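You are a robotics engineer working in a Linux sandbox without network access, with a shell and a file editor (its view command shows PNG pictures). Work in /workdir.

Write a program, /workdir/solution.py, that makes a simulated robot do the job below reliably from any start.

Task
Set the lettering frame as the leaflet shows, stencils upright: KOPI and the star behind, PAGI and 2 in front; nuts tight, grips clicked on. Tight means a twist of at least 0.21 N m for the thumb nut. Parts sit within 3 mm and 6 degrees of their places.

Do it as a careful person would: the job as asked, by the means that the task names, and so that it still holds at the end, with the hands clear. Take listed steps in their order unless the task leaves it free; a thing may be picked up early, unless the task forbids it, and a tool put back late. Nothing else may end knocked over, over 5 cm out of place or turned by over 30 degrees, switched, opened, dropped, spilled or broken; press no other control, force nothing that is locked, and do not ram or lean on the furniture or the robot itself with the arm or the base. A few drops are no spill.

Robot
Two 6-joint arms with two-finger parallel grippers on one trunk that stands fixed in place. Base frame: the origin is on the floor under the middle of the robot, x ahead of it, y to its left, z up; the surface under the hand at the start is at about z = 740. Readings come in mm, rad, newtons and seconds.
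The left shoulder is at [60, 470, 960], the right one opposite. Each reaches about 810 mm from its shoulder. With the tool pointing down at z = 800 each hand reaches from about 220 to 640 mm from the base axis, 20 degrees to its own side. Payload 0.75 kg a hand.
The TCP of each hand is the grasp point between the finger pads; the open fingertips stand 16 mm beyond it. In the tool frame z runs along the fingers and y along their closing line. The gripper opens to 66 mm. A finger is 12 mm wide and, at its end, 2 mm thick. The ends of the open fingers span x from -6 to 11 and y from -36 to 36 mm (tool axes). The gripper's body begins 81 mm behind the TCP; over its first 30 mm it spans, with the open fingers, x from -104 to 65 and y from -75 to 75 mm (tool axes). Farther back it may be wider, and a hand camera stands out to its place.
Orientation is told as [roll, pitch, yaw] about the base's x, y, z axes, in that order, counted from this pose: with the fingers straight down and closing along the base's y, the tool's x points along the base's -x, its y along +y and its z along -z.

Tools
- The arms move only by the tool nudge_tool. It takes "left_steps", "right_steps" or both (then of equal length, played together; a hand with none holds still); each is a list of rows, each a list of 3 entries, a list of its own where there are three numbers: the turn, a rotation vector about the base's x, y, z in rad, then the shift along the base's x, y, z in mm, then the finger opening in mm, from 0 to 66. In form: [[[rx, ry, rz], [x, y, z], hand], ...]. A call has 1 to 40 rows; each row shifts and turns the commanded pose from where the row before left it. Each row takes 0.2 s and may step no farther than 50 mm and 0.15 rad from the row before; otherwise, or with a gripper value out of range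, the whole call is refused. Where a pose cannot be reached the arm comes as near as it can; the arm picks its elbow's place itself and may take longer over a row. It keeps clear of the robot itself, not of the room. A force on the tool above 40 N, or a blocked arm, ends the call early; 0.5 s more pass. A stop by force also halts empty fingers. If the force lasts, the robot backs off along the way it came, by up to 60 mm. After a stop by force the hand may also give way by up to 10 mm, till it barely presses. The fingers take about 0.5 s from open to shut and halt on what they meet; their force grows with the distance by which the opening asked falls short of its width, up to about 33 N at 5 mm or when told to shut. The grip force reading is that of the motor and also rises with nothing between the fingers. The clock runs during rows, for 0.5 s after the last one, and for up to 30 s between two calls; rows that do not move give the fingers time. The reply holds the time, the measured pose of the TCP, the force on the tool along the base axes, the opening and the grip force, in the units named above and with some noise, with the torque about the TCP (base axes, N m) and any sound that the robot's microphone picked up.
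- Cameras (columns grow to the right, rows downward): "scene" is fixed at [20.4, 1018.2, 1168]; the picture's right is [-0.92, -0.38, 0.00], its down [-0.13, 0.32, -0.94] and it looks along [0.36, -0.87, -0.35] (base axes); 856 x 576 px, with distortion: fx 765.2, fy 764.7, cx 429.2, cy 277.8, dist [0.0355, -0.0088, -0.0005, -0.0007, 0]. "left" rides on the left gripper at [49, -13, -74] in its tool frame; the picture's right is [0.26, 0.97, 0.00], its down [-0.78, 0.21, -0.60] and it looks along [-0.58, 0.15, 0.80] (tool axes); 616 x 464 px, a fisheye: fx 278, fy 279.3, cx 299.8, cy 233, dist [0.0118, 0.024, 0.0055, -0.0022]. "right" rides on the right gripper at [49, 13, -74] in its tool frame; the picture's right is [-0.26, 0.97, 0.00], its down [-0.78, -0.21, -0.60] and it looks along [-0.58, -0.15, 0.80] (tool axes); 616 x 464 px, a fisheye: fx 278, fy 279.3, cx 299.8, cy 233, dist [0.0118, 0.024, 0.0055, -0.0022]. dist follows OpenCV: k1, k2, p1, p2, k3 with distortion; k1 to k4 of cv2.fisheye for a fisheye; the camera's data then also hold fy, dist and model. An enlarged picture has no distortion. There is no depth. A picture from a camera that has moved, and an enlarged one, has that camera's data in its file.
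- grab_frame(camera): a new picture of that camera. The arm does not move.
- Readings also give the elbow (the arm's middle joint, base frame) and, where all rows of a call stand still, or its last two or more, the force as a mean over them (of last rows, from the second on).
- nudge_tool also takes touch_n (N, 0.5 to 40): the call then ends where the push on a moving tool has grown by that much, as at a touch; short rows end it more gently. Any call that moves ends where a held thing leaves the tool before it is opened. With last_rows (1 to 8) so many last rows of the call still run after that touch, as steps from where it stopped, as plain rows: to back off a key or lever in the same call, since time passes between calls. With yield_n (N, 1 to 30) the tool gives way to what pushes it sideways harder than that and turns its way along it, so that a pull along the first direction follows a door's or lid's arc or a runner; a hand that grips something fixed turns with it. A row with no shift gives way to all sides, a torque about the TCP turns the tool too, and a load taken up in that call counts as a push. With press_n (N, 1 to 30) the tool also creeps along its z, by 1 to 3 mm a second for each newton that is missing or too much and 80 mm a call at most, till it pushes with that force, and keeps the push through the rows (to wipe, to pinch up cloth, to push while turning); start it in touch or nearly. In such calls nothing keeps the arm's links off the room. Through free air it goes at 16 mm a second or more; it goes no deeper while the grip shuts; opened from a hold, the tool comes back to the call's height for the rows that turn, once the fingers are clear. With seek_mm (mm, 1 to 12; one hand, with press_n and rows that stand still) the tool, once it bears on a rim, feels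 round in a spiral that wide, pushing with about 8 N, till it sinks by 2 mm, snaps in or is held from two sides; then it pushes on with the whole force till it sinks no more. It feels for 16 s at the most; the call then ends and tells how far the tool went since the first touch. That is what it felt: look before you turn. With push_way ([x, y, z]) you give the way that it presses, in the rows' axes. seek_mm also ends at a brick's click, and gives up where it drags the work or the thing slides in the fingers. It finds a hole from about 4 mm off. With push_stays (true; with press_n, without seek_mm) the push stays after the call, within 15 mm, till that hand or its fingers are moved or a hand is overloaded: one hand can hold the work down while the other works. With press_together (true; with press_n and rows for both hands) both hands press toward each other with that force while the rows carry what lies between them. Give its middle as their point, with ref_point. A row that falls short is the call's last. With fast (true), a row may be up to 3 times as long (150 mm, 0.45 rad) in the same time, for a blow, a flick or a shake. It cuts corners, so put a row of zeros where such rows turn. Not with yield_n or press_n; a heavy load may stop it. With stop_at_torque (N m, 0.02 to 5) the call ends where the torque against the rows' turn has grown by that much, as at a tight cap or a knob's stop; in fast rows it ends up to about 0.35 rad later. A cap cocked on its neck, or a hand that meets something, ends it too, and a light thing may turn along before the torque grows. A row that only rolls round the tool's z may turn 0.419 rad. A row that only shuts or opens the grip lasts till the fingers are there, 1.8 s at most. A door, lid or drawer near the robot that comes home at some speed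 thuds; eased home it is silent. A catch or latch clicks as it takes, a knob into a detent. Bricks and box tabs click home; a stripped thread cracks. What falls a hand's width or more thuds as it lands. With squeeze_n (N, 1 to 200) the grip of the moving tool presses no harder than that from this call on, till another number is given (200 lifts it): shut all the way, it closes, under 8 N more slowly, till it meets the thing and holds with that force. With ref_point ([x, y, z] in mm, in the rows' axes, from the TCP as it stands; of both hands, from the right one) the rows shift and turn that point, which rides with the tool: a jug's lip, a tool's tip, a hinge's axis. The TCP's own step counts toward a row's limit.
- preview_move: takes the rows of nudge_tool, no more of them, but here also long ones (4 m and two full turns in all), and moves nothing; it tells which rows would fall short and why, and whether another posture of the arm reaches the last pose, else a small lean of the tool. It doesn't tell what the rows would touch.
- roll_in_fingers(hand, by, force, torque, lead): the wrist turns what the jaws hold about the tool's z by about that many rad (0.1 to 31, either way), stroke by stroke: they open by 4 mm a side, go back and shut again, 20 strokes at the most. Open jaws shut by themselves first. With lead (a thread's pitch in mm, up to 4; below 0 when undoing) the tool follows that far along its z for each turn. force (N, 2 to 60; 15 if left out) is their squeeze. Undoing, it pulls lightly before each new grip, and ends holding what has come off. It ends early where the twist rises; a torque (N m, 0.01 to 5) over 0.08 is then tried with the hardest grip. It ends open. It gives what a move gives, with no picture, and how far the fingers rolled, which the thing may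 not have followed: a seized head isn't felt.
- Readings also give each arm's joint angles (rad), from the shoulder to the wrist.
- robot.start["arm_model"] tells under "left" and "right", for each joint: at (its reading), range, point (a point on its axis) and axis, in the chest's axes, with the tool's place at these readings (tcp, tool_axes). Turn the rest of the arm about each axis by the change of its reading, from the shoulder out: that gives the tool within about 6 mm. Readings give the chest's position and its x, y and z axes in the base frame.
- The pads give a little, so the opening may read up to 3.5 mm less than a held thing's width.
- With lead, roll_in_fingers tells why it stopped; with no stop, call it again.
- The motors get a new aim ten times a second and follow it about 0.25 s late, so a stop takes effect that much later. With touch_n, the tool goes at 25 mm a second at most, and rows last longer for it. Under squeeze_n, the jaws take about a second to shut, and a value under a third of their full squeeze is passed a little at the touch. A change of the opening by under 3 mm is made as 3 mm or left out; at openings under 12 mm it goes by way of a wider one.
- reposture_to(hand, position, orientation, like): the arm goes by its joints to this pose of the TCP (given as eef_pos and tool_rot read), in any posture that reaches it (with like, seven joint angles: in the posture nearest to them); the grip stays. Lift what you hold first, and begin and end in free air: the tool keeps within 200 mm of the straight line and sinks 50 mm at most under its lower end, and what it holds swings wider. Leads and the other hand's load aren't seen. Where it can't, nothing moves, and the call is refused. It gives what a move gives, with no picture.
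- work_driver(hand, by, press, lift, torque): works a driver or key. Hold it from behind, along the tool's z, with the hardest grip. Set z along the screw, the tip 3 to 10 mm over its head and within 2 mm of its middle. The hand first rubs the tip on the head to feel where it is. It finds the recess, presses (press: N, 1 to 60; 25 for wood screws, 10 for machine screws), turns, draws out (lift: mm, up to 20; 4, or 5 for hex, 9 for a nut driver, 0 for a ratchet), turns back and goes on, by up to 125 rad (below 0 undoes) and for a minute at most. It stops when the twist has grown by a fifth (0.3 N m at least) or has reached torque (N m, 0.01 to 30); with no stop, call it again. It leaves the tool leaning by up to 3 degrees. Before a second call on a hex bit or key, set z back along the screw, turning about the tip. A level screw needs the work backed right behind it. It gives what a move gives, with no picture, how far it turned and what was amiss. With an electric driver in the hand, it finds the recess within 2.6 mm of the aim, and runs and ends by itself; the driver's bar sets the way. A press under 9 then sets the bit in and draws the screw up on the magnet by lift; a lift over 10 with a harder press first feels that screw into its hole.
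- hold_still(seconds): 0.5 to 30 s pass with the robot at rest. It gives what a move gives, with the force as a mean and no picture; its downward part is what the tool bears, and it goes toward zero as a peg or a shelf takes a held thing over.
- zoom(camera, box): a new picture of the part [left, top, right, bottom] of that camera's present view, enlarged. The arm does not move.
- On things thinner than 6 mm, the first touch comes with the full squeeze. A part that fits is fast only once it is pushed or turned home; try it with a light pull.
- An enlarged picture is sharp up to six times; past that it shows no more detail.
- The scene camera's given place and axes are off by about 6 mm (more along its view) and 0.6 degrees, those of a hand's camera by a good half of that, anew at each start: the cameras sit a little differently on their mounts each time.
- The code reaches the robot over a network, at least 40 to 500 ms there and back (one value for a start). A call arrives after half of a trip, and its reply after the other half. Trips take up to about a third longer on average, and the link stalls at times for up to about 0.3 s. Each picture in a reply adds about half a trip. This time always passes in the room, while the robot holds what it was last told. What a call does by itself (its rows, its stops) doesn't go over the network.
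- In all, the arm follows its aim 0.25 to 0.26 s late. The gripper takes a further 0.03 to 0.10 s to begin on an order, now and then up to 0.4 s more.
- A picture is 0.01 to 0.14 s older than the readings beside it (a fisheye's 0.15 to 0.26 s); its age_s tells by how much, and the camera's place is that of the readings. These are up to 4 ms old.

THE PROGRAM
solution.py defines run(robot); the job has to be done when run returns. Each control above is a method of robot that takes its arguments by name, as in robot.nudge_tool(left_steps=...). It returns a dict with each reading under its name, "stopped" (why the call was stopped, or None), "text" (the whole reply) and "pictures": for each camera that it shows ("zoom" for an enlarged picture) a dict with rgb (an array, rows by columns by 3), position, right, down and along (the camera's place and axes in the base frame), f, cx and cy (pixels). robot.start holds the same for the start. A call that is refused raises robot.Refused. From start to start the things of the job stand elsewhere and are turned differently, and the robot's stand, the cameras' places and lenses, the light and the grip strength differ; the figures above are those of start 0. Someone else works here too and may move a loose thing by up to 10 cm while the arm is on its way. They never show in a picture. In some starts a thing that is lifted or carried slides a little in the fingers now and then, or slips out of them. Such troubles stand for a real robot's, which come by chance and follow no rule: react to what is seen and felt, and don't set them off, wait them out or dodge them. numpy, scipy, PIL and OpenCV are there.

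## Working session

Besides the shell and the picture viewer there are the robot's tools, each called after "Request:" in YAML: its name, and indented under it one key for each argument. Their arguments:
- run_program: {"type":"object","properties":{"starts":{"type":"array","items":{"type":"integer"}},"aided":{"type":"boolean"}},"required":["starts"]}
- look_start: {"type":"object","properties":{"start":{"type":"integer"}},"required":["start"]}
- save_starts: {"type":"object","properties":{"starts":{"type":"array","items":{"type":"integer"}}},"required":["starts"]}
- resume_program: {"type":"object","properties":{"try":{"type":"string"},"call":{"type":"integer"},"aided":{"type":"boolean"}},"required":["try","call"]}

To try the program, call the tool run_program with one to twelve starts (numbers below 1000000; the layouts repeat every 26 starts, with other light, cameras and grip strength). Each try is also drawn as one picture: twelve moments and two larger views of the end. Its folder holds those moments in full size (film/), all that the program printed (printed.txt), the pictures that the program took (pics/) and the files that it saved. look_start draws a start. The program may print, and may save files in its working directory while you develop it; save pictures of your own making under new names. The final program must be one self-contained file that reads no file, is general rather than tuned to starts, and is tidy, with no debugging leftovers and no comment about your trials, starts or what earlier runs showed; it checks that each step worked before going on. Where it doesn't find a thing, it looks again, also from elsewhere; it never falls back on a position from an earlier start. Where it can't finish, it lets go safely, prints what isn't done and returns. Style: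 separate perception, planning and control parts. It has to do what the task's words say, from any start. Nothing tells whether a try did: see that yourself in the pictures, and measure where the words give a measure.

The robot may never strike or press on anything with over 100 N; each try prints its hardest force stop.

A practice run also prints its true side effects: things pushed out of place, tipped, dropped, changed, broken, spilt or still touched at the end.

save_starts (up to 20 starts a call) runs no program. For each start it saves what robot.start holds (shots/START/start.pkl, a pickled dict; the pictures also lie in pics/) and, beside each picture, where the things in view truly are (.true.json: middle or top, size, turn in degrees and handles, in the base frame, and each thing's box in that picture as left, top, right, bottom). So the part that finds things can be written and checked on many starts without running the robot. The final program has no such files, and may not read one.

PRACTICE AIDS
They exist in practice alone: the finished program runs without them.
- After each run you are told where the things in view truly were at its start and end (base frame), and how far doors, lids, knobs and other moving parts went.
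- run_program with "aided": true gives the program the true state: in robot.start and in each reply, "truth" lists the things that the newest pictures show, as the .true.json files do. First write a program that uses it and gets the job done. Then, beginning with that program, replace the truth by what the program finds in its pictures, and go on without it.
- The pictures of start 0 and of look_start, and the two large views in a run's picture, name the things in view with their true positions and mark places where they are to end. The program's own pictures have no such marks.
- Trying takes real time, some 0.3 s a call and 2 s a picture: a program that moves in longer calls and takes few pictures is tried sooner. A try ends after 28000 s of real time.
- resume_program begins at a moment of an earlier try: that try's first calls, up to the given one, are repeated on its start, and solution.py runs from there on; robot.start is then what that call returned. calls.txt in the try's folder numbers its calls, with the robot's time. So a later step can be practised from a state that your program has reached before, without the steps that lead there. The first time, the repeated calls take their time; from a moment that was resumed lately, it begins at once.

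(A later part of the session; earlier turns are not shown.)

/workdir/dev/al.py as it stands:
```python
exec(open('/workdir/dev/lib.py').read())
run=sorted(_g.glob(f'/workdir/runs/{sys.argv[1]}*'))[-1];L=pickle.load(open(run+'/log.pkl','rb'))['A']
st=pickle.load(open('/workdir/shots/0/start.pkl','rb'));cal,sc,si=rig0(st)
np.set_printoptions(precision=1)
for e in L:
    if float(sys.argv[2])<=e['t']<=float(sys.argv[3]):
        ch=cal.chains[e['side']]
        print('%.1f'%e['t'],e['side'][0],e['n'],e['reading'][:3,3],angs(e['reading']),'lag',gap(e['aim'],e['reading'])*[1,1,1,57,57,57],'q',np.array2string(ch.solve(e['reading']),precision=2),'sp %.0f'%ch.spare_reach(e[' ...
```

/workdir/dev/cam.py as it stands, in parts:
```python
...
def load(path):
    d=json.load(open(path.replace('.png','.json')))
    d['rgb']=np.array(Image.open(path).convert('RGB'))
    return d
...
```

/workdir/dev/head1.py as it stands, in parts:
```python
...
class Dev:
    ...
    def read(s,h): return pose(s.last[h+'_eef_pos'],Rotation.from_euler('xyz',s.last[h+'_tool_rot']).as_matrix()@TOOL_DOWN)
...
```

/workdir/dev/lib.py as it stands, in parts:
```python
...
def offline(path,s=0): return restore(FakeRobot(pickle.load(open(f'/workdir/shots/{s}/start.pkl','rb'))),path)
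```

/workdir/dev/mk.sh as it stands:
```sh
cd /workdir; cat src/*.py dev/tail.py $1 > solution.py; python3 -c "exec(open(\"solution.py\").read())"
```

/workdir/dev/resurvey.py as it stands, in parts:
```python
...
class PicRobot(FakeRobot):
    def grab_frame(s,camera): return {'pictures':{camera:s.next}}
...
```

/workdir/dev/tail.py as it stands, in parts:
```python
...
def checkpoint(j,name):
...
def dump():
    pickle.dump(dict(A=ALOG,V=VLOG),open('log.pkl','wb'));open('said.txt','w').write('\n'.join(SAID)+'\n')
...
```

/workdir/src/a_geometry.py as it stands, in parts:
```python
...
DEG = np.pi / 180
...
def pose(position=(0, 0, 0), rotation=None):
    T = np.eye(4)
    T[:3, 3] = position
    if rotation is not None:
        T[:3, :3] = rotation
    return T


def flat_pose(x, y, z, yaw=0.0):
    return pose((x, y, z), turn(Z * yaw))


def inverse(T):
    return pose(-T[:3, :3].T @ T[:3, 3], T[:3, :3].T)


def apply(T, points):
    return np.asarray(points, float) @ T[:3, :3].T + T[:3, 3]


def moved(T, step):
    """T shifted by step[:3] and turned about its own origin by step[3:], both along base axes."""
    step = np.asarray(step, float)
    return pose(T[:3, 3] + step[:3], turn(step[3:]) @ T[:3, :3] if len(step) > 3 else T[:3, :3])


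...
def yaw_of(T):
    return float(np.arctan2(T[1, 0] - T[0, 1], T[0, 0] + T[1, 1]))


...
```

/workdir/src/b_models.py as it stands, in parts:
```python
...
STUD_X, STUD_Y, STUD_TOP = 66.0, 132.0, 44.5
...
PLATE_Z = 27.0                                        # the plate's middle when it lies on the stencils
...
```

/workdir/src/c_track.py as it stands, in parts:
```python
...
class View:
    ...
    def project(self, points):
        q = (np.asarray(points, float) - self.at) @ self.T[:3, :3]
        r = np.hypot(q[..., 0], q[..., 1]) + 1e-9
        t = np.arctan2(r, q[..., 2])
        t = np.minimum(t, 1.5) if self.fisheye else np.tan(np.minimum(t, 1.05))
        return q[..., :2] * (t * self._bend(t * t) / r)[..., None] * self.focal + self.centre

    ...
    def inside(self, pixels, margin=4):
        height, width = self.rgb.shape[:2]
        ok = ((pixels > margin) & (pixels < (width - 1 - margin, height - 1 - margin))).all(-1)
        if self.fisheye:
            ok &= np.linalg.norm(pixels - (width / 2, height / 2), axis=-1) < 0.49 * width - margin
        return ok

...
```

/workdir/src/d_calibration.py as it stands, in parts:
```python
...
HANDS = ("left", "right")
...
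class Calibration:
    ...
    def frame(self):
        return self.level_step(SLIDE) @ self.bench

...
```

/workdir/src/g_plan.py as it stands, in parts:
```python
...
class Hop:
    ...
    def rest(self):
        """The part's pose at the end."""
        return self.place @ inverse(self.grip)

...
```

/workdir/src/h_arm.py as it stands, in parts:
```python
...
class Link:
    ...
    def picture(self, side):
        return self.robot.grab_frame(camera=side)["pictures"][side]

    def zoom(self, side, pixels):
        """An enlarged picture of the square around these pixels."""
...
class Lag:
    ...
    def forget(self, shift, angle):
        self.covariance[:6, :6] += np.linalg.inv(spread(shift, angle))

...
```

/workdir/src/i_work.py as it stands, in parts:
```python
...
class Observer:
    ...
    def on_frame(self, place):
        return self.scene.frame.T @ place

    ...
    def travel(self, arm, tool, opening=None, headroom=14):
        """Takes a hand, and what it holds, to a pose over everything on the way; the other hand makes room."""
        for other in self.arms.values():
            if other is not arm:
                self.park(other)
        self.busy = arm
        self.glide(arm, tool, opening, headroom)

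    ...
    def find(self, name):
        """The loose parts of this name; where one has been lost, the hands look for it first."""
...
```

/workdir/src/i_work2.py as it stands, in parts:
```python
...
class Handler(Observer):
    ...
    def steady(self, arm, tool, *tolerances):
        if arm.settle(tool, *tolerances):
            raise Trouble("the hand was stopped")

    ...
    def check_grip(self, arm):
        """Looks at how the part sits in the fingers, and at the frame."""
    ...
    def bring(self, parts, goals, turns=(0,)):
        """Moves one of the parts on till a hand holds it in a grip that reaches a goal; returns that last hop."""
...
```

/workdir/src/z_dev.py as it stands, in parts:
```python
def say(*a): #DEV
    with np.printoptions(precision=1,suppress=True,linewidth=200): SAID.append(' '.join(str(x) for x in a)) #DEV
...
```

```bash
cd /workdir && python3 dev/al.py 035_start58 700 730; echo; python3 dev/al.py 035_start64 722 735; echo;  python3 dev/al.py 035_start64 778 789; cat src/e_kinematics.py
```

```text
701.0 l 27 [305.8 102.5 809.5] [-106  -34    0] lag [-4.   0.5 -8.  -0.6 -2.4 -0.8] q [ 1.14  0.82  1.25 -0.37  1.55 -0.6 ] sp 77 F [-3.1  6.6  2.3] 40.3 [1.2 0.2 2.3] 
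702.8 l 2 [305.6 100.7 787.4] [-105  -34    0] lag [-6.6  2.6 -8.4 -0.1 -2.1 -0.6] q [ 1.15  0.87  1.25 -0.37  1.51 -0.57] sp 74 F [-0.6  4.6  1.9] 40.3 [ 1.8 -1.  -0.1] 
703.9 l 2 [304.7 101.2 773.1] [-105  -34    0] lag [ -6.7   2.5 -10.   -0.1  -2.   -0.7] q [ 1.15  0.89  1.25 -0.36  1.49 -0.56] sp 71 F [0.5 0.4 1.7] 40.3 [ 1.1 -0.6  1.6] 
705.1 l 1 [304.4 101.4 771.9] [-105  -34    0] lag [-6.4  2.3 -8.8 -0.2 -2.1 -0.7] q [ 1.15  0.9   1.25 -0.36  1.49 -0.56] sp 71 F [-0.4  2.6  2.7] 26.6 [0. 0. 0.] 
706.3 l 2 [303.4 101.1 798. ] [-105  -34    0] lag [-5.   1.2  3.7 -1.1 -2.2 -0.8] q [ 1.15  0.84  1.26 -0.36  1.53 -0.57] sp 76 F [ 3.2 -7.3 -3.7] 26.6 [-0.2 -0.9  1.5] 
709.6 l 11 [522.6  32.1 832.8] [-177  -37    2] lag [-2.1  1.9 -2.5 -2.3 -1.7 -0.9] q [ 0.91  0.92  1.   -0.64  0.91 -1.84] sp 45 F [-3.5  5.2  1. ] 26.6 [-0.9  0.9 -0.2] 
712.4 l 5 [558.2  24.6 824.1] [-176  -33    2] lag [-2.3  4.2 -2.4 -2.1 -1.6 -0.4] q [ 0.86  1.11  0.63 -0.5   1.06 -2.03] sp 11 F [-8.8  9.1  0.5] 26.6 [-0.2 -0.9  2. ] 
713.4 l 1 [558.2  24.4 824.1] [-176  -33    2] lag [-2.4  4.6 -3.4 -2.  -1.5 -0.3] q [ 0.86  1.11  0.63 -0.5   1.05 -2.03] sp 11 F [-8.4  9.9  1.1] 26.6 [-0.2 -1.1  2. ] 
714.3 l 1 [558.2  24.4 824.1] [-176  -33    2] lag [-2.2  4.6 -3.1 -2.1 -1.6 -0.2] q [ 0.86  1.11  0.63 -0.5   1.05 -2.03] sp 11 F [-1.3  1.4  1.8] 26.6 [-0.2 -1.1  2. ] 
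715.3 l 1 [558.7  24.2 823.7] [-176  -33    2] lag [-2.5  4.7 -2.6 -2.1 -1.6 -0.1] q [ 0.85  1.11  0.62 -0.5   1.06 -2.04] sp 11 F [-9.1 10.   0.7] 26.6 [ 0.3 -1.2  1.6] 
716.3 l 1 [558.4  24.1 823.3] [-176  -33    2] lag [-3.1  6.1 -3.3 -2.  -1.6 -0.3] q [ 0.86  1.12  0.62 -0.5   1.06 -2.03] sp 10 F [ 0.7 -2.2  1.7] 26.6 [ 0.1 -1.4  1.2] 
717.2 l 1 [559.8  22.8 829. ] [-176  -34    3] lag [-2.4  5.   4.  -2.7 -2.1 -0.3] q [ 0.86  1.11  0.6  -0.5   1.07 -2.04] sp 10 F [-6.4  5.9 -0.1] 26.6 [ 1.6 -2.5  6.9] 
720.3 l 10 [305.5 100.2 792.8] [-105  -34    1] lag [-6.2  1.6  2.2 -0.9 -2.3 -0.3] q [ 1.15  0.85  1.25 -0.37  1.51 -0.57] sp 75 F [ 3.2 -6.8 -3.6] 26.6 [ 1.2 -1.2  1. ] 
722.1 l 5 [302.8 103.  773.8] [-105  -35    0] lag [ -4.9   0.6 -10.9  -0.9  -2.1  -0.4] q [ 1.15  0.9   1.25 -0.36  1.5  -0.56] sp 71 F [-3.4  7.7  5.2] 26.6 [0. 0. 0.] 
723.2 l 1 [302.8 101.5 772.4] [-105  -34    0] lag [-4.9  2.1 -9.5 -0.4 -2.1 -0.3] q [ 1.15  0.9   1.25 -0.36  1.49 -0.56] sp 71 F [-1.5  2.4  3.3] 34.8 [0. 0. 0.] 
724.4 l 2 [301.6 101.9 808.3] [-105  -34   -1] lag [-4.6  0.7  3.1 -1.3 -2.5 -0.8] q [ 1.15  0.83  1.25 -0.36  1.56 -0.59] sp 77 F [ 3.3 -6.5 -4. ] 34.8 [-1.2  0.1  0.9] 
728.1 l 12 [422.1 192.9 881.1] [-40  22  -2] lag [-2.8  4.9  0.2  0.1 -1.8  1.3] q [ 0.63  0.26  1.91  0.11  0.6  -0.14] sp 214 F [ 5.  -3.4 -1.7] 65.9 [-1.2  0.5 -1.2] 

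723.9 l 13 [303.6 421.6 958.5] [-3  2  1] lag [ 2.   2.  -2.5  1.1 -0.4 -0. ] q [ 0.21 -0.33  2.25 -0.02  1.18  0.16] sp 329 F [ 5.2 -1.2 -0.8] 66.0 [-0.9 -0.8  0. ] 
730.7 r 30 [378.9 151.7 804.1] [-137  -44   -2] lag [ 1.8  5.5  7.5  2.7 -1.2  0.4] q [ 1.17  1.04  0.92 -0.56  0.51 -2.31] sp 29 F [-4.5 -9.7  2.6] 41.0 [-2.   0.8  1.1] 
732.0 r 2 [382.4 153.  790.9] [-137  -46   -3] lag [ 1.3  3.3  1.1  1.5 -1.   0.3] q [ 1.17  1.07  0.92 -0.61  0.47 -2.25] sp 26 F [0.7 1.  1.5] 41.0 [0.8 2.4 7.7] 
732.9 r 1 [382.4 152.8 790.1] [-137  -46   -3] lag [ 1.4  2.5  0.5  1.1 -0.7  0.1] q [ 1.17  1.07  0.92 -0.61  0.47 -2.26] sp 26 F [ 0.1 -0.7  2.4] 41.0 [0.8 2.2 6.9] 
734.4 r 4 [382.9 153.7 810.2] [-137  -46   -3] lag [ 2.4  5.6 25.4  2.9 -1.3  0.2] q [ 1.17  1.04  0.92 -0.58  0.49 -2.29] sp 30 F [ 5.1 11.8 -5.1] 41.0 [0.6 0.8 0.1] 

779.6 r 9 [580.9 -17.7 809.8] [-1 43  1] lag [ 1.6  1.1  2.5 -0.2  0.2  0.3] q [ 0.86  1.17  0.62 -0.7   0.93  1.19] sp 6 F [-10.5 -12.4   4.1] 26.8 [0. 0. 0.] 
781.1 r 1 [581.1 -17.9 810.7] [-1 43  1] lag [ 1.4  1.3  1.6 -0.2  0.2  0.4] q [ 0.86  1.17  0.62 -0.7   0.93  1.19] sp 6 F [-7.8 -9.3  0.4] 34.8 [0. 0. 0.] 
782.4 r 3 [584.8 -15.2 851.7] [-1 43  1] lag [ 1.8  3.9 28.9  2.5 -1.3 -0.2] q [ 0.86  1.15  0.52 -0.66  1.02  1.1 ] sp 5 F [ 3.2  3.6 -4.3] 34.8 [3.8 2.2 6.1] 
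785.0 r 7 [580.3 -25.2 820.1] [44 34  2] lag [ 6.   4.8 21.2  0.9 -1.1 -0.3] q [ 0.68  1.01  0.85  0.13  0.7  -0.15] sp 28 F [10.8  8.2 -2.8] 38.8 [ -5.   -6.6 -13.3] 
786.3 r 1 [586.5 -18.3 838.9] [45 36  3] lag [ 4.6  4.8  8.2  0.1 -0.6 -0.1] q [ 0.68  1.01  0.8   0.14  0.72 -0.16] sp 25 F [-9.8 -7.8  0.2] 38.8 [1.8 1.2 9.4] 
787.2 r 1 [587.4 -18.7 837.4] [45 36  2] lag [ 1.8  4.1  3.1 -0.3 -0.3 -0. ] q [ 0.68  1.01  0.79  0.14  0.72 -0.16] sp 24 F [-2.9 -1.8  2.3] 38.8 [2.7 0.8 7.9] 


# =====================================================================================
# Planning: kinematics
# =====================================================================================

TOOL_DOWN = np.diag([-1.0, 1.0, -1.0])


def tool_axes(yaw, tilt=0.0, lean=0.0):
    """Fingers down and closing along heading(yaw + 90 deg), then tilted about the closing line.

    A positive tilt swings the fingertips toward heading(yaw) and lowers the camera's side;
    lean then swings them sideways, toward heading(yaw + 90 deg).
    """
    return turn(Z * yaw) @ turn(X * lean) @ turn(-Y * tilt) @ TOOL_DOWN


def tool_angles(T):
    """Yaw, tilt and lean of a tool's pose."""
    yaw, lean, tilt = Rotation.from_matrix(T[:3, :3] @ TOOL_DOWN).as_euler("ZXY")
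    return np.array([yaw, -tilt, lean])


class Kinematics:
    """One arm's chain: waist, shoulder, elbow and a roll-pitch-roll wrist."""

    def __init__(self, model, chest):
        used = [i for i, (low, high) in enumerate(model["range"]) if high > low]
        self.used = used
        self.rest = np.array(model["at"])[used]
        self.limits = np.array(model["range"])[used]
        self.points = np.array(model["point"])[used] + chest
        self.axes = unit(np.array(model["axis"])[used])
        u, _, v = np.linalg.svd(np.array(model["tool_axes"]).T)
        self.rest_tool = pose(np.array(model["tcp"]) + chest, u @ v)
        self.shoulder, elbow, wrist = self.points[1], self.points[2], self.points[4]
        self.upper, self.fore = norm(elbow - self.shoulder), norm(wrist - elbow)
        self.wrist_in_tool = apply(inverse(self.rest_tool), wrist)
        rise = np.arccos((elbow - self.shoulder)[2] / self.upper)
        self.shoulder_zero = rise - self.rest[1]
        self.elbow_zero = np.arccos((wrist - elbow)[2] / self.fore) - rise - self.rest[2]
        self.waist_zero = np.arctan2(*(wrist - self.shoulder)[1::-1]) - self.axes[0, 2] * self.rest[0]

    def forward(self, q):
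        """The tool's pose, and the Jacobian of its shift and turn."""
        T, axes, points = np.eye(4), [], []
        for axis, point, angle in zip(self.axes, self.points, np.asarray(q) - self.rest):
            axes.append(T[:3, :3] @ axis)
            points.append(apply(T, point))
            T = T @ swung(np.eye(4), point, axis * angle)
        T = T @ self.rest_tool
        return T, np.c_[np.cross(axes, T[:3, 3] - np.array(points)), axes].T

    def wrist(self, T):
        """From the shoulder to the wrist, for one tool pose or an array of them."""
        return T[..., :3, :3] @ self.wrist_in_tool + T[..., :3, 3] - self.shoulder

    def azimuth(self, T):
        offset = self.wrist(T)
        return np.arctan2(offset[..., 1], offset[..., 0])

    def spare_reach(self, T, errors):
        """How much farther out, level, the wrist could go from this pose, given the joints' errors."""
        x, y, z = np.moveaxis(self.wrist(T), -1, 0)
        lowest = self.limits[1, 1] + errors[1] + self.shoulder_zero
        bend = self.limits[2, 0] + errors[2] + self.elbow_zero
        longest = norm((self.upper + self.fore * np.cos(bend), self.fore * np.sin(bend)))
        drop = self.upper * np.cos(lowest) - z
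        farthest = np.where(drop > -self.fore * np.cos(lowest + bend),
                            self.upper * np.sin(lowest) + np.sqrt(np.maximum(self.fore ** 2 - drop ** 2, 0)),
                            np.sqrt(np.maximum(longest ** 2 - z ** 2, 0)))
        return farthest - np.hypot(x, y)

    def solve(self, T):
        """Joint angles, elbow up and wrist bent down, for a pose within reach (or an array of poses)."""
        offset, azimuth = self.wrist(T), self.azimuth(T)
        span = np.linalg.norm(offset, axis=-1)
        bend = np.arccos(np.clip((span ** 2 - self.upper ** 2 - self.fore ** 2) / (2 * self.upper * self.fore), -1, 1))
        rise = (np.arccos(offset[..., 2] / span)
                - np.arctan2(self.fore * np.sin(bend), self.upper + self.fore * np.cos(bend)))
        cos, sin, slope = np.cos(azimuth)[..., None], np.sin(azimuth)[..., None], (rise + bend)[..., None]
        # The tool's axes, as seen from the forearm.
        outward, across = cos * T[..., 0, :3] + sin * T[..., 1, :3], cos * T[..., 1, :3] - sin * T[..., 0, :3]
        along = np.sin(slope) * outward + np.cos(slope) * T[..., 2, :3]
        under = np.cos(slope) * outward - np.sin(slope) * T[..., 2, :3]
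        hand = np.sign(self.axes[0, 2])
        return np.stack([hand * wrap(azimuth - self.waist_zero), rise - self.shoulder_zero, bend - self.elbow_zero,
                         hand * np.arctan2(across[..., 2], under[..., 2]), np.arccos(np.clip(along[..., 2], -1, 1)),
                         hand * np.arctan2(along[..., 1], -along[..., 0])], -1)

    def spare_turn(self, T):
        """The least room that the wrist's joints have left, its stretched pose counting as a limit."""
        twist, pitch, roll = np.moveaxis(self.solve(T)[..., 3:], -1, 0)
        return np.minimum.reduce([1.75 - np.abs(twist), self.limits[4, 1] - pitch, pitch - 0.2,
                                  self.limits[5, 1] - np.abs(roll)])
```

```bash
cd /workdir && python3 -c "
import json
d=json.load(open('shots/3/pics/000_left.true.json'))
for t in d['things']:
    if 'stencil' not in t['name']: print(t)
print([k for k in d])
"; cat dev/exp14.py; cat dev/show.py; cat dev/ed.py; cat dev/mountev.py | head -40
```

```text
{'name': 'clamp plate', 'centre': [471.0, 535.0, 765.0], 'size': [300.0, 180.0, 10.0], 'yaw': 0.0, 'tilt': 0, 'foot_top_z': [760.0, 770.0], 'box': [383, 146, 518, 291]}
{'name': 'thumb nut', 'centre': [356.0, 386.0, 760.0], 'size': [30.0, 30.0, 16.0], 'yaw': 1.0, 'tilt': 0, 'foot_top_z': [752.0, 768.0], 'box': [400, 151, 420, 171]}
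{'name': 'thumb nut', 'centre': [356.0, 120.0, 760.0], 'size': [30.0, 30.0, 16.0], 'yaw': -64.0, 'tilt': 0, 'foot_top_z': [752.0, 768.0], 'box': [234, 113, 256, 135]}
{'name': 'thumb nut', 'centre': [289.0, 261.0, 754.0], 'size': [30.0, 30.0, 16.0], 'yaw': 92.0, 'tilt': 90, 'foot_top_z': [734.0, 773.0], 'box': [338, 91, 360, 106]}
{'name': 'thumb nut', 'centre': [358.0, 300.0, 760.0], 'size': [30.0, 30.0, 16.0], 'yaw': 110.0, 'tilt': 0, 'foot_top_z': [752.0, 768.0], 'box': [351, 138, 372, 159]}
{'name': 'lifting grip', 'centre': [266.0, 405.0, 753.0], 'size': [28.0, 28.0, 40.0], 'yaw': -173.0, 'tilt': 81, 'foot_top_z': [733.0, 772.0], 'box': [422, 101, 452, 122]}
['time_s', 'things']
RESUME='/workdir/runs/028_start2/tight.ckpt'
def set_grip(j,parts,shun,y):
    seat=pose((0,y,KNOB_Z))
    knob=min(parts,key=lambda p:norm(p.at-j.on_frame(seat)[:3,3]))
    hop=j.bring(knob,[(j.on_frame(seat),0)],shun=shun)
    arm=j.arms[hop.side];seat=inverse(j.scene.frame.T)@hop.place@inverse(hop.grip);seat[:3,3]=(0,y,KNOB_Z)
    say('place',angs(hop.place))
    if y>0: checkpoint(j,'knob')
    tool=j.feel_in(arm,PIN,seat)
    ref=j.on_frame(seat);st(j,arm,'in',ref)
    zoomat(j,arm,j.on_frame(pose((0,y,20)))[:3,3],70,'in%d'%(y>0))
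    give=arm.yielding(ref[:3,3]);say('give',give*[10,10,10,570,570,570])
    for f in (4,8,12,16,20,24,28,32):
        arm.follow([moved(tool,give*f)],speed=8,free=False);st(j,arm,'f%d'%f,ref);say(brief(j.link.readings)[2:])
        if 'click' in j.link.readings['text']: break
    arm.follow([moved(tool,give*(f+4))],speed=8,free=False);st(j,arm,'more',ref);say(brief(j.link.readings)[2:])
    tool=arm.tool
    for f in (0,-3,-6):
        arm.follow([moved(tool,give*f)],speed=12,free=False);st(j,arm,'pull%d'%f,ref);say(brief(j.link.readings)[2:])
    arm.follow([tool],speed=12,free=False)
    j.release(arm);j.scene.fitted[knob]=seat;knob.T=j.on_frame(seat)
    V=j.inspect(arm,seat);j.refit(knob,V,False);say('seen',knob.merit,gap(knob.T,j.on_frame(seat))*[1,1,1,57,57,57],len(VLOG)-1)
def main(j):
    for y in (172,-172):
        print(j.attempt('grip',lambda parts,shun:set_grip(j,parts,shun,y)))
exec(open('/workdir/dev/lib.py').read())
import argparse
p=argparse.ArgumentParser();p.add_argument('run');p.add_argument('idx',type=int,nargs='+');p.add_argument('-k',type=float,default=1);p.add_argument('-n',type=int,default=3);p.add_argument('-f',default='dev/a.png');p.add_argument('-r',action='store_true');p.add_argument('-c',type=int,nargs=4)
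a=p.parse_args();show(a.run,a.idx,a.k,a.n,a.f,not a.r,a.c)
def sub(p,a,b):
    p='/workdir/src/'+p+'.py';s=open(p).read();assert s.count(a)==1,(p,a,s.count(a));open(p,'w').write(s.replace(a,b))
def between(p,a,b,new):
    p='/workdir/src/'+p+'.py';s=open(p).read();assert s.count(a)==1,(p,a,s.count(a));i=s.index(a);k=s.index(b,i) if b else len(s);open(p,'w').write(s[:i]+new+s[k:])
exec(open('/workdir/dev/lib.py').read())
def mfit(v,side,opening,starts):
    v.T=mount(side);v.carried=[];H=hand_bodies(np.eye(4),opening)
    m,O,_=best_fit(v,[(v,t) for t in H[:2]],spread(4,0.6*DEG),H,(10,6,4,2.5) if starts else (22,14,8,4,2.5),0.9,starts,behind=METAL)
    tip=apply(inverse(v.T),(3,0,14))-apply(inverse(mount(side)),(3,0,14))
    return np.r_[m,min(agreement([o])[0] for o in O),tip]
for s in (28,51,39,35,36,31,33,46):
    L,P=runviews(f'031_start{s}')
    for side in HANDS:
        pics=[f'runs/031_start{s}/pics/000_{side}.png']+[P[i] for i,d in enumerate(L['V']) if d['side']==side and d['opening']>60 and not d['load']][:9]
        for st in (0,5):
            t=time.time();R=np.array([mfit(View(load(p)),side,65.9,st) for p in pics if os.path.exists(p)]);med=np.median(R[:,2:],0);e=np.linalg.norm(R[:,2:]-med,axis=1)
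            if st or e.max()>1.2: print(s,side[0],st,med.round(1),' '.join('%.0f/%.0f%s'%(100*r[0],100*r[1],'!%.1f'%x if x>1.2 else '') for r,x in zip(R,e)))
```

```bash
cd /workdir && cat > dev/t16.py <<'E'
exec(open('/workdir/dev/lib.py').read())
for r in sorted(_g.glob('/workdir/runs/03[345]_start*')):
    try: j=offline(r+'/s4.ckpt')
    except Exception as e: print(r,e); continue
    c=j.calibration
    print(r[-11:], *[(h[0], (c.state[c.slots[h]][18:]*[1,1,1,57.3,57.3,57.3]).round(1).tolist()) for h in HANDS])
    print('     joints', (c.state[:6]*57.3).round(1), 'sag',(c.state[6:12]*57.3).round(1),'foot',(c.state[12:18]*[1,1,1,57,57,57]).round(1))
E
python3 dev/t16.py; sed -n 60,100p dev/lib.py
```

```text
033_start31 ('l', [-1.1, 0.3, -2.1, -0.2, -0.2, -0.2]) ('r', [1.8, -1.0, -1.4, -0.1, -0.3, -0.0])
     joints [-1.3  1.2 -0.6  2.3  0.6 -3.2] sag [ 0.  -0.3  0.  -0.4  1.5  0. ] foot [ 0.8  0.5  2.7  0.1 -0.5  0. ]
033_start33 ('l', [-4.0, -0.6, -0.6, -0.1, -0.2, -0.2]) ('r', [2.5, 2.0, -4.1, 0.2, -0.4, -0.0])
     joints [ 0.3  0.8 -0.1 -1.9  0.2 -1.7] sag [ 0.  -0.3  0.4 -0.1  0.5  0. ] foot [-0.6  0.5  4.1 -0.1 -0.2 -0. ]
033_start39 ('l', [0.9, 2.9, -7.7, 0.2, -0.1, 0.2]) ('r', [2.5, 0.6, -2.5, -0.2, -0.2, -0.0])
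     joints [-0.5  0.2 -0.4  1.1  1.9 -1.2] sag [ 0.   0.4 -0.2  1.   0.5 -0. ] foot [ 1.5 -1.3  1.1 -0.1 -0.2 -0. ]
034_start56 ('l', [2.1, -3.8, -6.4, 0.2, 0.2, 0.1]) ('r', [-6.9, -1.1, 4.4, -0.1, -0.1, -0.0])
     joints [-0.3  0.3 -0.2  1.6 -1.4 -0.8] sag [ 0.   0.1 -0.2  0.1  0.1 -0. ] foot [-0.4  0.1  1.3 -0.1 -0.1  0. ]
034_start63 ('l', [4.1, -0.9, -6.1, -0.3, -0.3, -0.2]) ('r', [-1.4, -0.0, 2.9, -0.0, -0.3, -0.1])
     joints [ 0.5 -0.2  0.3 -1.  -1.4  1.6] sag [ 0.   0.  -0.3 -0.1  0.2  0. ] foot [-0.8  0.6  0.7 -0.   0.2 -0. ]
034_start72 ('l', [-0.4, 2.1, 4.0, -0.1, -0.1, -0.3]) ('r', [0.3, 0.1, 0.8, 0.1, 0.0, 0.2])
     joints [-0.2 -0.2 -0.3  0.   1.9 -4.7] sag [ 0.   0.  -0.2 -0.2  0.3  0. ] foot [ 0.6  0.2  0.7 -0.1  0.5  0. ]
035_start55 ('l', [1.2, 5.0, 3.0, 0.1, -0.3, 0.0]) ('r', [0.5, 3.4, -4.6, -0.1, -0.4, 0.2])
     joints [-0.3  0.9 -0.1  0.6  0.4 -2.8] sag [ 0.  -0.3  0.4 -0.   0.5 -0. ] foot [ 1.9  0.   3.1  0.  -0.5  0. ]
035_start58 ('l', [3.0, 3.2, -2.9, 0.1, 0.1, -0.0]) ('r', [-2.1, 1.5, 0.1, -0.1, -0.0, 0.3])
     joints [-0.2  0.4  0.2 -1.1 -0.8 -2.7] sag [ 0.   0.  -0.2 -0.4 -0.1  0. ] foot [-0.2  1.   2.2 -0.  -0.3  0. ]
035_start64 ('l', [2.5, 0.2, -4.0, 0.0, -0.0, 0.1]) ('r', [-1.1, -0.7, 6.3, -0.2, -0.0, 0.4])
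     joints [-0.4 -0.1 -0.4  0.7  2.3  2.5] sag [ 0.   0.1 -0.2 -0.2  0.2  0. ] foot [ 1.  -0.1 -0.  -0.3  0.3  0. ]
035_start66 ('l', [4.4, -0.7, -1.4, 0.3, 0.1, -0.2]) ('r', [-0.1, -0.2, -0.3, 0.0, 0.2, 0.2])
     joints [-0.2  0.4  0.   1.4  0.3 -1.4] sag [ 0.  -0.1 -0.1  0.1  0.2 -0. ] foot [ 0.7 -0.3  1.4  0.  -0.2  0. ]
import glob as _g
R9=sorted(p.split('/')[-1] for p in _g.glob('/workdir/runs/009_*'))
def fullscene(run):
    cal,sc,si,V=replay(run)
    for n,T in pickle.load(open(f'dev/parts_{run}.pkl','rb')): sc.parts.append(Body({'stencil':STENCIL,'nut':NUT,'grip':KNOB}[n],T,n))
    return cal,sc,si,V
def angs(T): return (tool_angles(T)/DEG).round().astype(int)
def shape_of(n): return {'nut':NUT,'grip':KNOB,'plate':PLATE}.get(n,STENCIL)
def runviews(run):
    run=sorted(_g.glob(f'/workdir/runs/{run}*'))[-1];L=pickle.load(open(run+'/log.pkl','rb'))
    P=[p for p in sorted(_g.glob(run+'/pics/*.png'),key=lambda p:int(p.split('/')[-1].split('_')[0])) if not p.split('/')[-1].startswith('000') and 'zoom' not in p]
    return L,P
def getview(L,P,i):
    d=L['V'][i];v=View(load(P[i]));v.T=d['T'];v.d=d;v.side=d['side']
    sh=[b.shape for b in hand_bodies(np.eye(4),0)]+([shape_of(d['load'])] if d['load'] else [])
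    v.carried=[Body(s,T) for s,T in zip(sh,d['carried'])] if 'carried' in d else hand_bodies(inverse(mount(d['side'])),d['opening'])
    sc=Scene();sc.put_frame(d['frame'] if d.get('frame') is not None else flat_pose(501,160,752));sc.parts=[Body(shape_of(n),T,n) for n,T in d['parts']]
    if d.get('bench') is not None: sc.bench.T=d['bench']
    return v,sc
def show(run,idx,k=1,n=3,f='dev/a.png',over=True,crop=None):
    L,P=runviews(run);ims=[]
    for i in idx:
        v,sc=getview(L,P,i);O=[Outline(v,b,sc.bodies) for b in sc.bodies] if over else []
        if v.d['load'] and over:
            h=v.hand[-1];v.carried=v.carried[:-1];O.append(Outline(v,h,sc.bodies,behind=METAL))
        for o in O: o.search(3)
        ims.append(draw(v,O,k,crop,f"{i%len(L['V'])} {v.side} t={v.d['t']:.0f} {v.d['placed']} {v.d['share']:.2f} {v.d['count']}",.8))
    save(tile(ims,n),f)
exec(open('/workdir/dev/tail.py').read().split('def dump')[0])
class FakeRobot:
    def __init__(s,st): s.start=st
def offline(path,s=0): return restore(FakeRobot(pickle.load(open(f'/workdir/shots/{s}/start.pkl','rb'))),path)
```

```bash
cd /workdir && cat > dev/exp15.py <<'E'
RESUME='/workdir/runs/035_start55/s4.ckpt'
def main(j):
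    R=j.link.robot;TR=[]
    def pic(side):
        r=R.grab_frame(camera=side);TR.append(r.get('truth'));return r['pictures'][side]
    j.link.picture=pic
    def tell(tag):
        r=R.grab_frame(camera='scene');T=r.get('truth');T=T if isinstance(T,list) else T.get('things',T)
        say(tag,[t for t in (T if isinstance(T,list) else sum([v if isinstance(v,list) else v.get('things') for v in T.values()],[])) if 'plate' in t['name'] or 'frame' in t['name']])
        P=arm.tool@inverse(arm.grip);say('  believed plate',P[:3,3],round(yaw_of(P)/DEG,1),'tilt',(P[:2,2]/DEG),'frame',j.scene.frame.at,round(yaw_of(j.scene.frame.T)/DEG,1))
    plate, seat = j.find("plate")[0], pose((0, 0, PLATE_Z))
    hop = j.bring([plate], [(j.on_frame(seat), 0)])
    arm = j.arms[hop.side];arm.lag.forget(3, 0.005)
    seat=seat if hop.rest[0, 0] > 0 else seat @ flat_pose(0, 0, 0, np.pi)
    above = STUD_TOP + 5 - PLATE_Z
    def tool(height): return moved(j.on_frame(seat) @ arm.grip, height * Z)
    j.travel(arm, tool(above + 14), headroom=10)
    ZS=[]
    for h in (14,6,1):
        j.steady(arm, tool(above + h), 1.0, 2.5, 0.5 * DEG);j.check_grip(arm)
        try: tell('h%d'%h)
        except Exception as e: say('tell',repr(e))
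        v=j.picture(arm)
        for s in j.studs:
            p=apply(j.scene.frame.T,(s.x,s.y,STUD_TOP))
            if v.inside(v.project(p),10):
                z=j.link.zoom(arm.side,v.project(p[None]));ZS.append(dict(h=h,stud=(s.x,s.y),z=z,T=v.T,told=v.told,mount=v.mount,frame=j.scene.frame.T,grip=arm.grip))
    j.link.picture=None;del j.link.picture
    checkpoint(j,'hover')
    pickle.dump((TR,ZS),open('exp.pkl','wb'))
    j.leave=lambda:None
E
sh dev/mk.sh dev/exp15.py; sed -n 333,336p runs/035_start55/calls.txt | cut -c1-80
```

```text
333 503.0 s nudge_tool
334 505.9 s nudge_tool
335 506.1 s grab_frame
336 506.3 s grab_frame
```

Request:
resume_program:
  try: "035_start55"
  call: 334
  aided: true

```text
start 55: the program ran to its end; ended at 532 s after 37 calls; force stops 0; side effects: lf grille is still touched; picture: runs/036_start55/film.png
truly, at the start (base frame, mm): letter k stencil middle [523.0, -104.0, 760.0], turned -57.0 degrees; letter o stencil middle [347.0, -184.0, 760.0], turned -90.0 degrees; letter p stencil middle [596.0, -40.0, 760.0], turned -90.0 degrees; letter i stencil middle [430.0, -112.0, 760.0], turned -90.0 degrees; star stencil middle [596.0, -184.0, 760.0], turned -90.0 degrees; letter p stencil middle [347.0, -40.0, 760.0], turned -90.0 degrees; letter a stencil middle [430.0, -184.0, 760.0], turned -90.0 degrees; letter g stencil middle [596.0, -112.0, 760.0], turned -90.0 degrees; letter i stencil middle [513.0, -40.0, 760.0], turned -90.0 degrees; number two stencil middle [337.0, -106.0, 760.0], turned 20.0 degrees; clamp plate middle [471.0, 535.0, 765.0], turned 0.0 degrees; thumb nut middle [356.0, 386.0, 760.0], turned 1.0 degrees; thumb nut middle [356.0, 120.0, 760.0], turned -64.0 degrees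; thumb nut middle [288.0, 261.0, 754.0], turned 92.0 degrees; thumb nut middle [358.0, 300.0, 760.0], turned 110.0 degrees; lifting grip middle [266.0, 405.0, 753.0], turned -173.0 degrees
truly, at the end (base frame, mm): letter k stencil middle [540.0, 299.0, 766.0], turned -90.0 degrees; letter o stencil middle [540.0, 255.0, 766.0], turned -90.0 degrees; letter p stencil middle [462.0, 299.0, 766.0], turned -90.0 degrees; letter i stencil middle [540.0, 166.0, 766.0], turned -90.0 degrees; star stencil middle [541.0, 121.0, 766.0], turned -90.0 degrees; letter p stencil middle [540.0, 211.0, 766.0], turned -90.0 degrees; letter a stencil middle [462.0, 254.0, 766.0], turned -90.0 degrees; letter g stencil middle [463.0, 210.0, 766.0], turned -90.0 degrees; letter i stencil middle [462.0, 166.0, 766.0], turned -90.0 degrees; number two stencil middle [463.0, 120.0, 766.0], turned -90.0 degrees; clamp plate middle [500.0, 206.0, 802.0], turned 89.0 degrees; thumb nut middle [356.0, 386.0, 760.0], turned 1.0 degrees; thumb nut middle [356.0, 120.0, 760.0], turned -64.0 degrees; thumb nut middle [288.0, 261.0, 754.0], turned 92.0 degrees; thumb nut middle [358.0, 300.0, 760.0], turned 110.0 degrees; lifting grip middle [266.0, 405.0, 753.0], turned -173.0 degrees
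OK troubles 0 bugs 0 MB 164
```

```bash
cd /workdir; cat runs/036_start55/said.txt | cut -c1-330; ls runs/036_start55/pics | paste -sd' '; python3 dev/show.py 036_start55 3 5 -k 1.6 -n 2
```

```text
pick plate [476.2 528.8 769.4] left 33 [ 0 -7  0] skew 0 cost 3.2 last True t 505.9
  seen 0.79 [-4.8  2.7 -3.3] view 0
  miss [ 0.9 -0.8  1.2] opening 32.6 grip force 32.9
  grip 0.84 [-3.5 -0.2 -0.7] [ 0.2  0.5 -0.2] view 1 True 0.99 68 [-0.  0. -0.]
h14 [{'name': 'clamp plate', 'centre': [501.0, 212.0, 816.0], 'size': [300.0, 180.0, 10.0], 'yaw': 90.0, 'tilt': 0, 'foot_top_z': [811.0, 821.0]}]
  believed plate [502.6 209.7 816.3] -0.1 tilt [-0.2  0.5] frame [502.2 205.6 752. ] -0.1
  grip 0.8 [-0.9  0.1  0. ] [ 0.1  0.1 -0.1] view 3 True 0.98 44 [ 0.1  0.1 -0.1]
h6 [{'name': 'clamp plate', 'centre': [500.0, 207.0, 807.0], 'size': [300.0, 180.0, 10.0], 'yaw': 90.0, 'tilt': 1, 'foot_top_z': [799.0, 814.0]}]
  believed plate [501.6 206.8 806.9] 0.1 tilt [ 0.1 -0.2] frame [502.3 205.6 752. ] -0.1
  grip 0.82 [-0.2 -0.  -0.1] [ 0.   0.1 -0. ] view 5 True 0.97 38 [-0.1  0.2  0.1]
h1 [{'name': 'clamp plate', 'centre': [500.0, 206.0, 802.0], 'size': [300.0, 180.0, 10.0], 'yaw': 89.0, 'tilt': 1, 'foot_top_z': [795.0, 808.0]}]
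  believed plate [501.9 204.9 803.1] -0.4 tilt [-0.   0.2] frame [502.3 205.5 752. ] -0.1
CHECKPOINT hover t 530.9
376_left.json 376_left.png 391_left.json 391_left.png 392_scene.json 392_scene.png 393_left.json 393_left.png 394_zoom.json 394_zoom.png 395_zoom.json 395_zoom.png 401_left.json 401_left.png 402_scene.json 402_scene.png 403_left.json 403_left.png 404_zoom.json 404_zoom.png 405_zoom.json 405_zoom.png 407_left.json 407_left.png 408_scene.json 408_scene.png 409_left.json 409_left.png 410_zoom.json 410_zoom.png 411_zoom.json 411_zoom.png
```

View /workdir/dev/a.png

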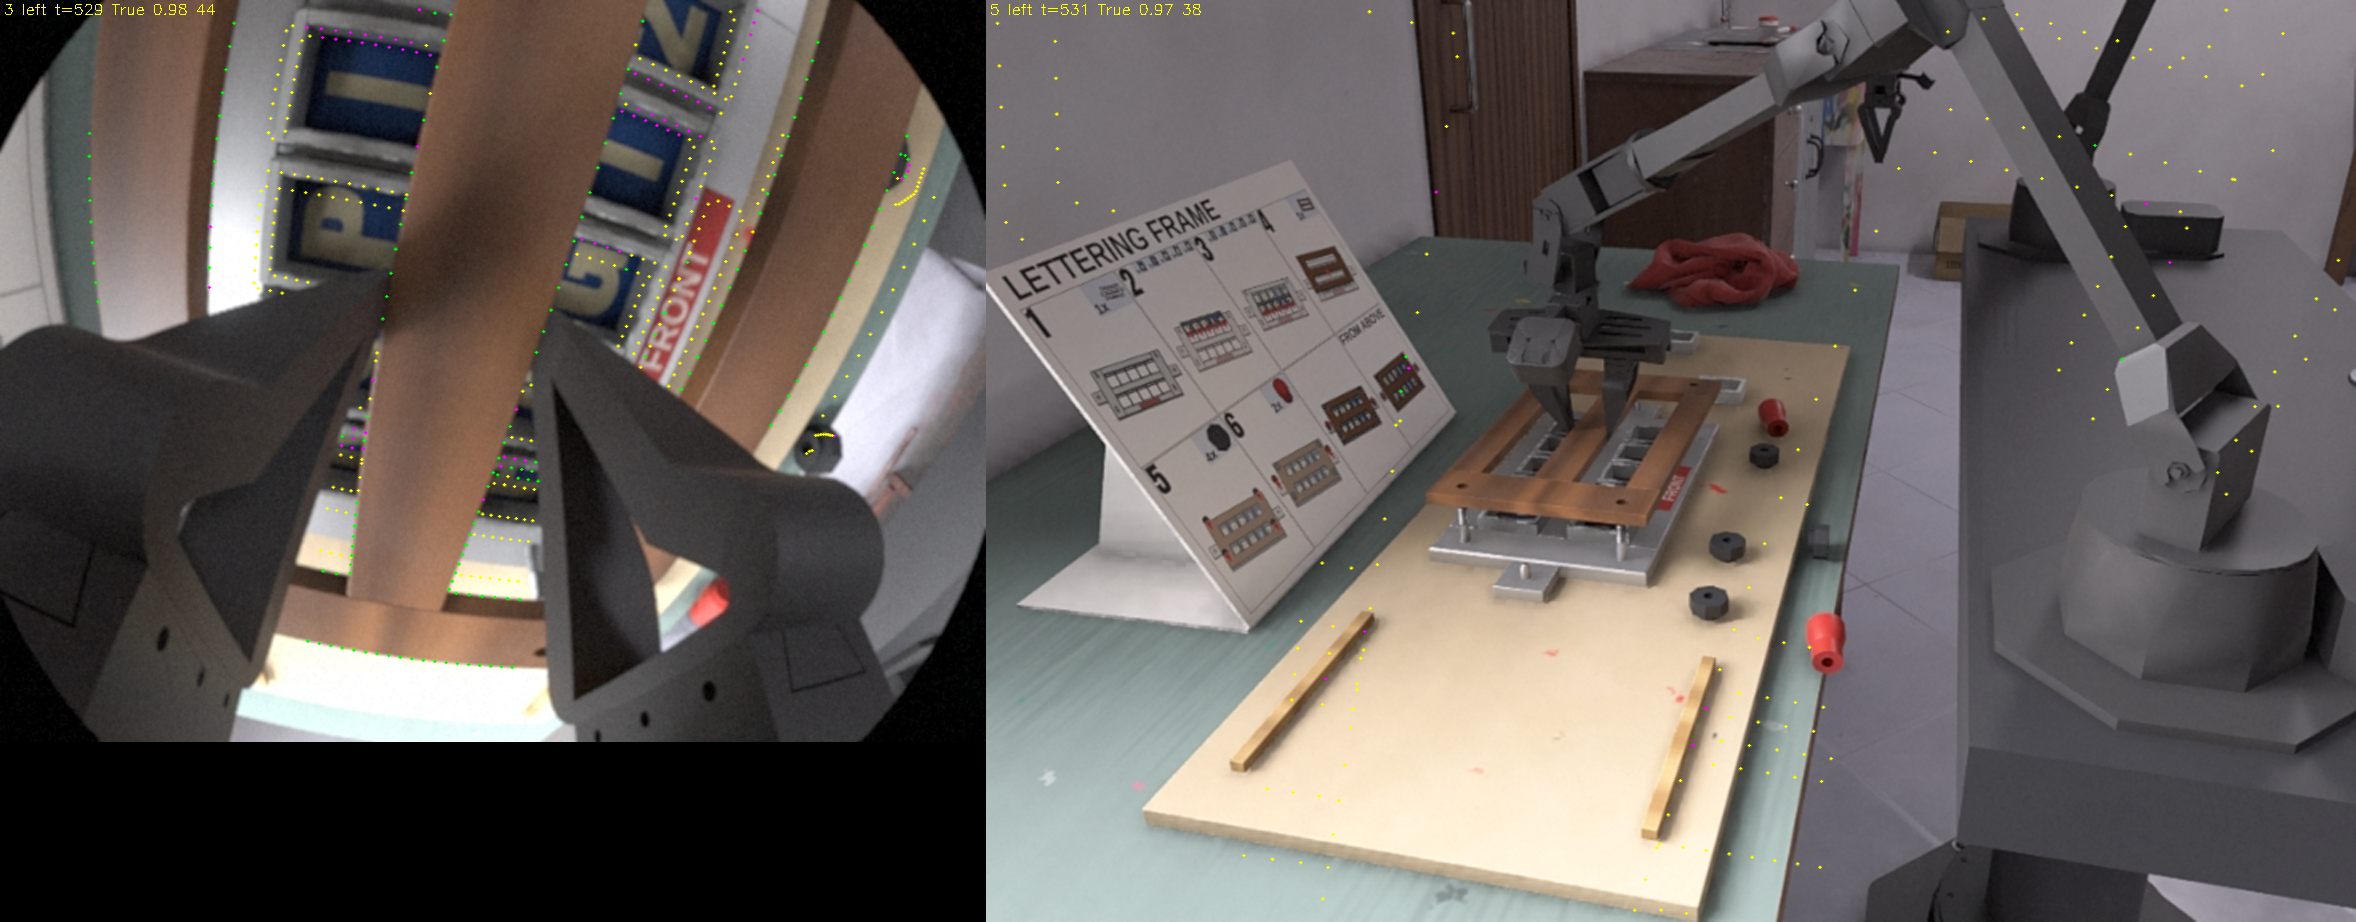

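```bash
cd /workdir && sed -i "s/and 'zoom' not in p\]/and 'zoom' not in p and 'scene' not in p]/" dev/lib.py && python3 dev/show.py 036_start55 3 -k 2.6 -n 1 && python3 dev/show.py 036_start55 0 -k 2 -n 1 -f dev/b.png
```

```text
(no output)
```

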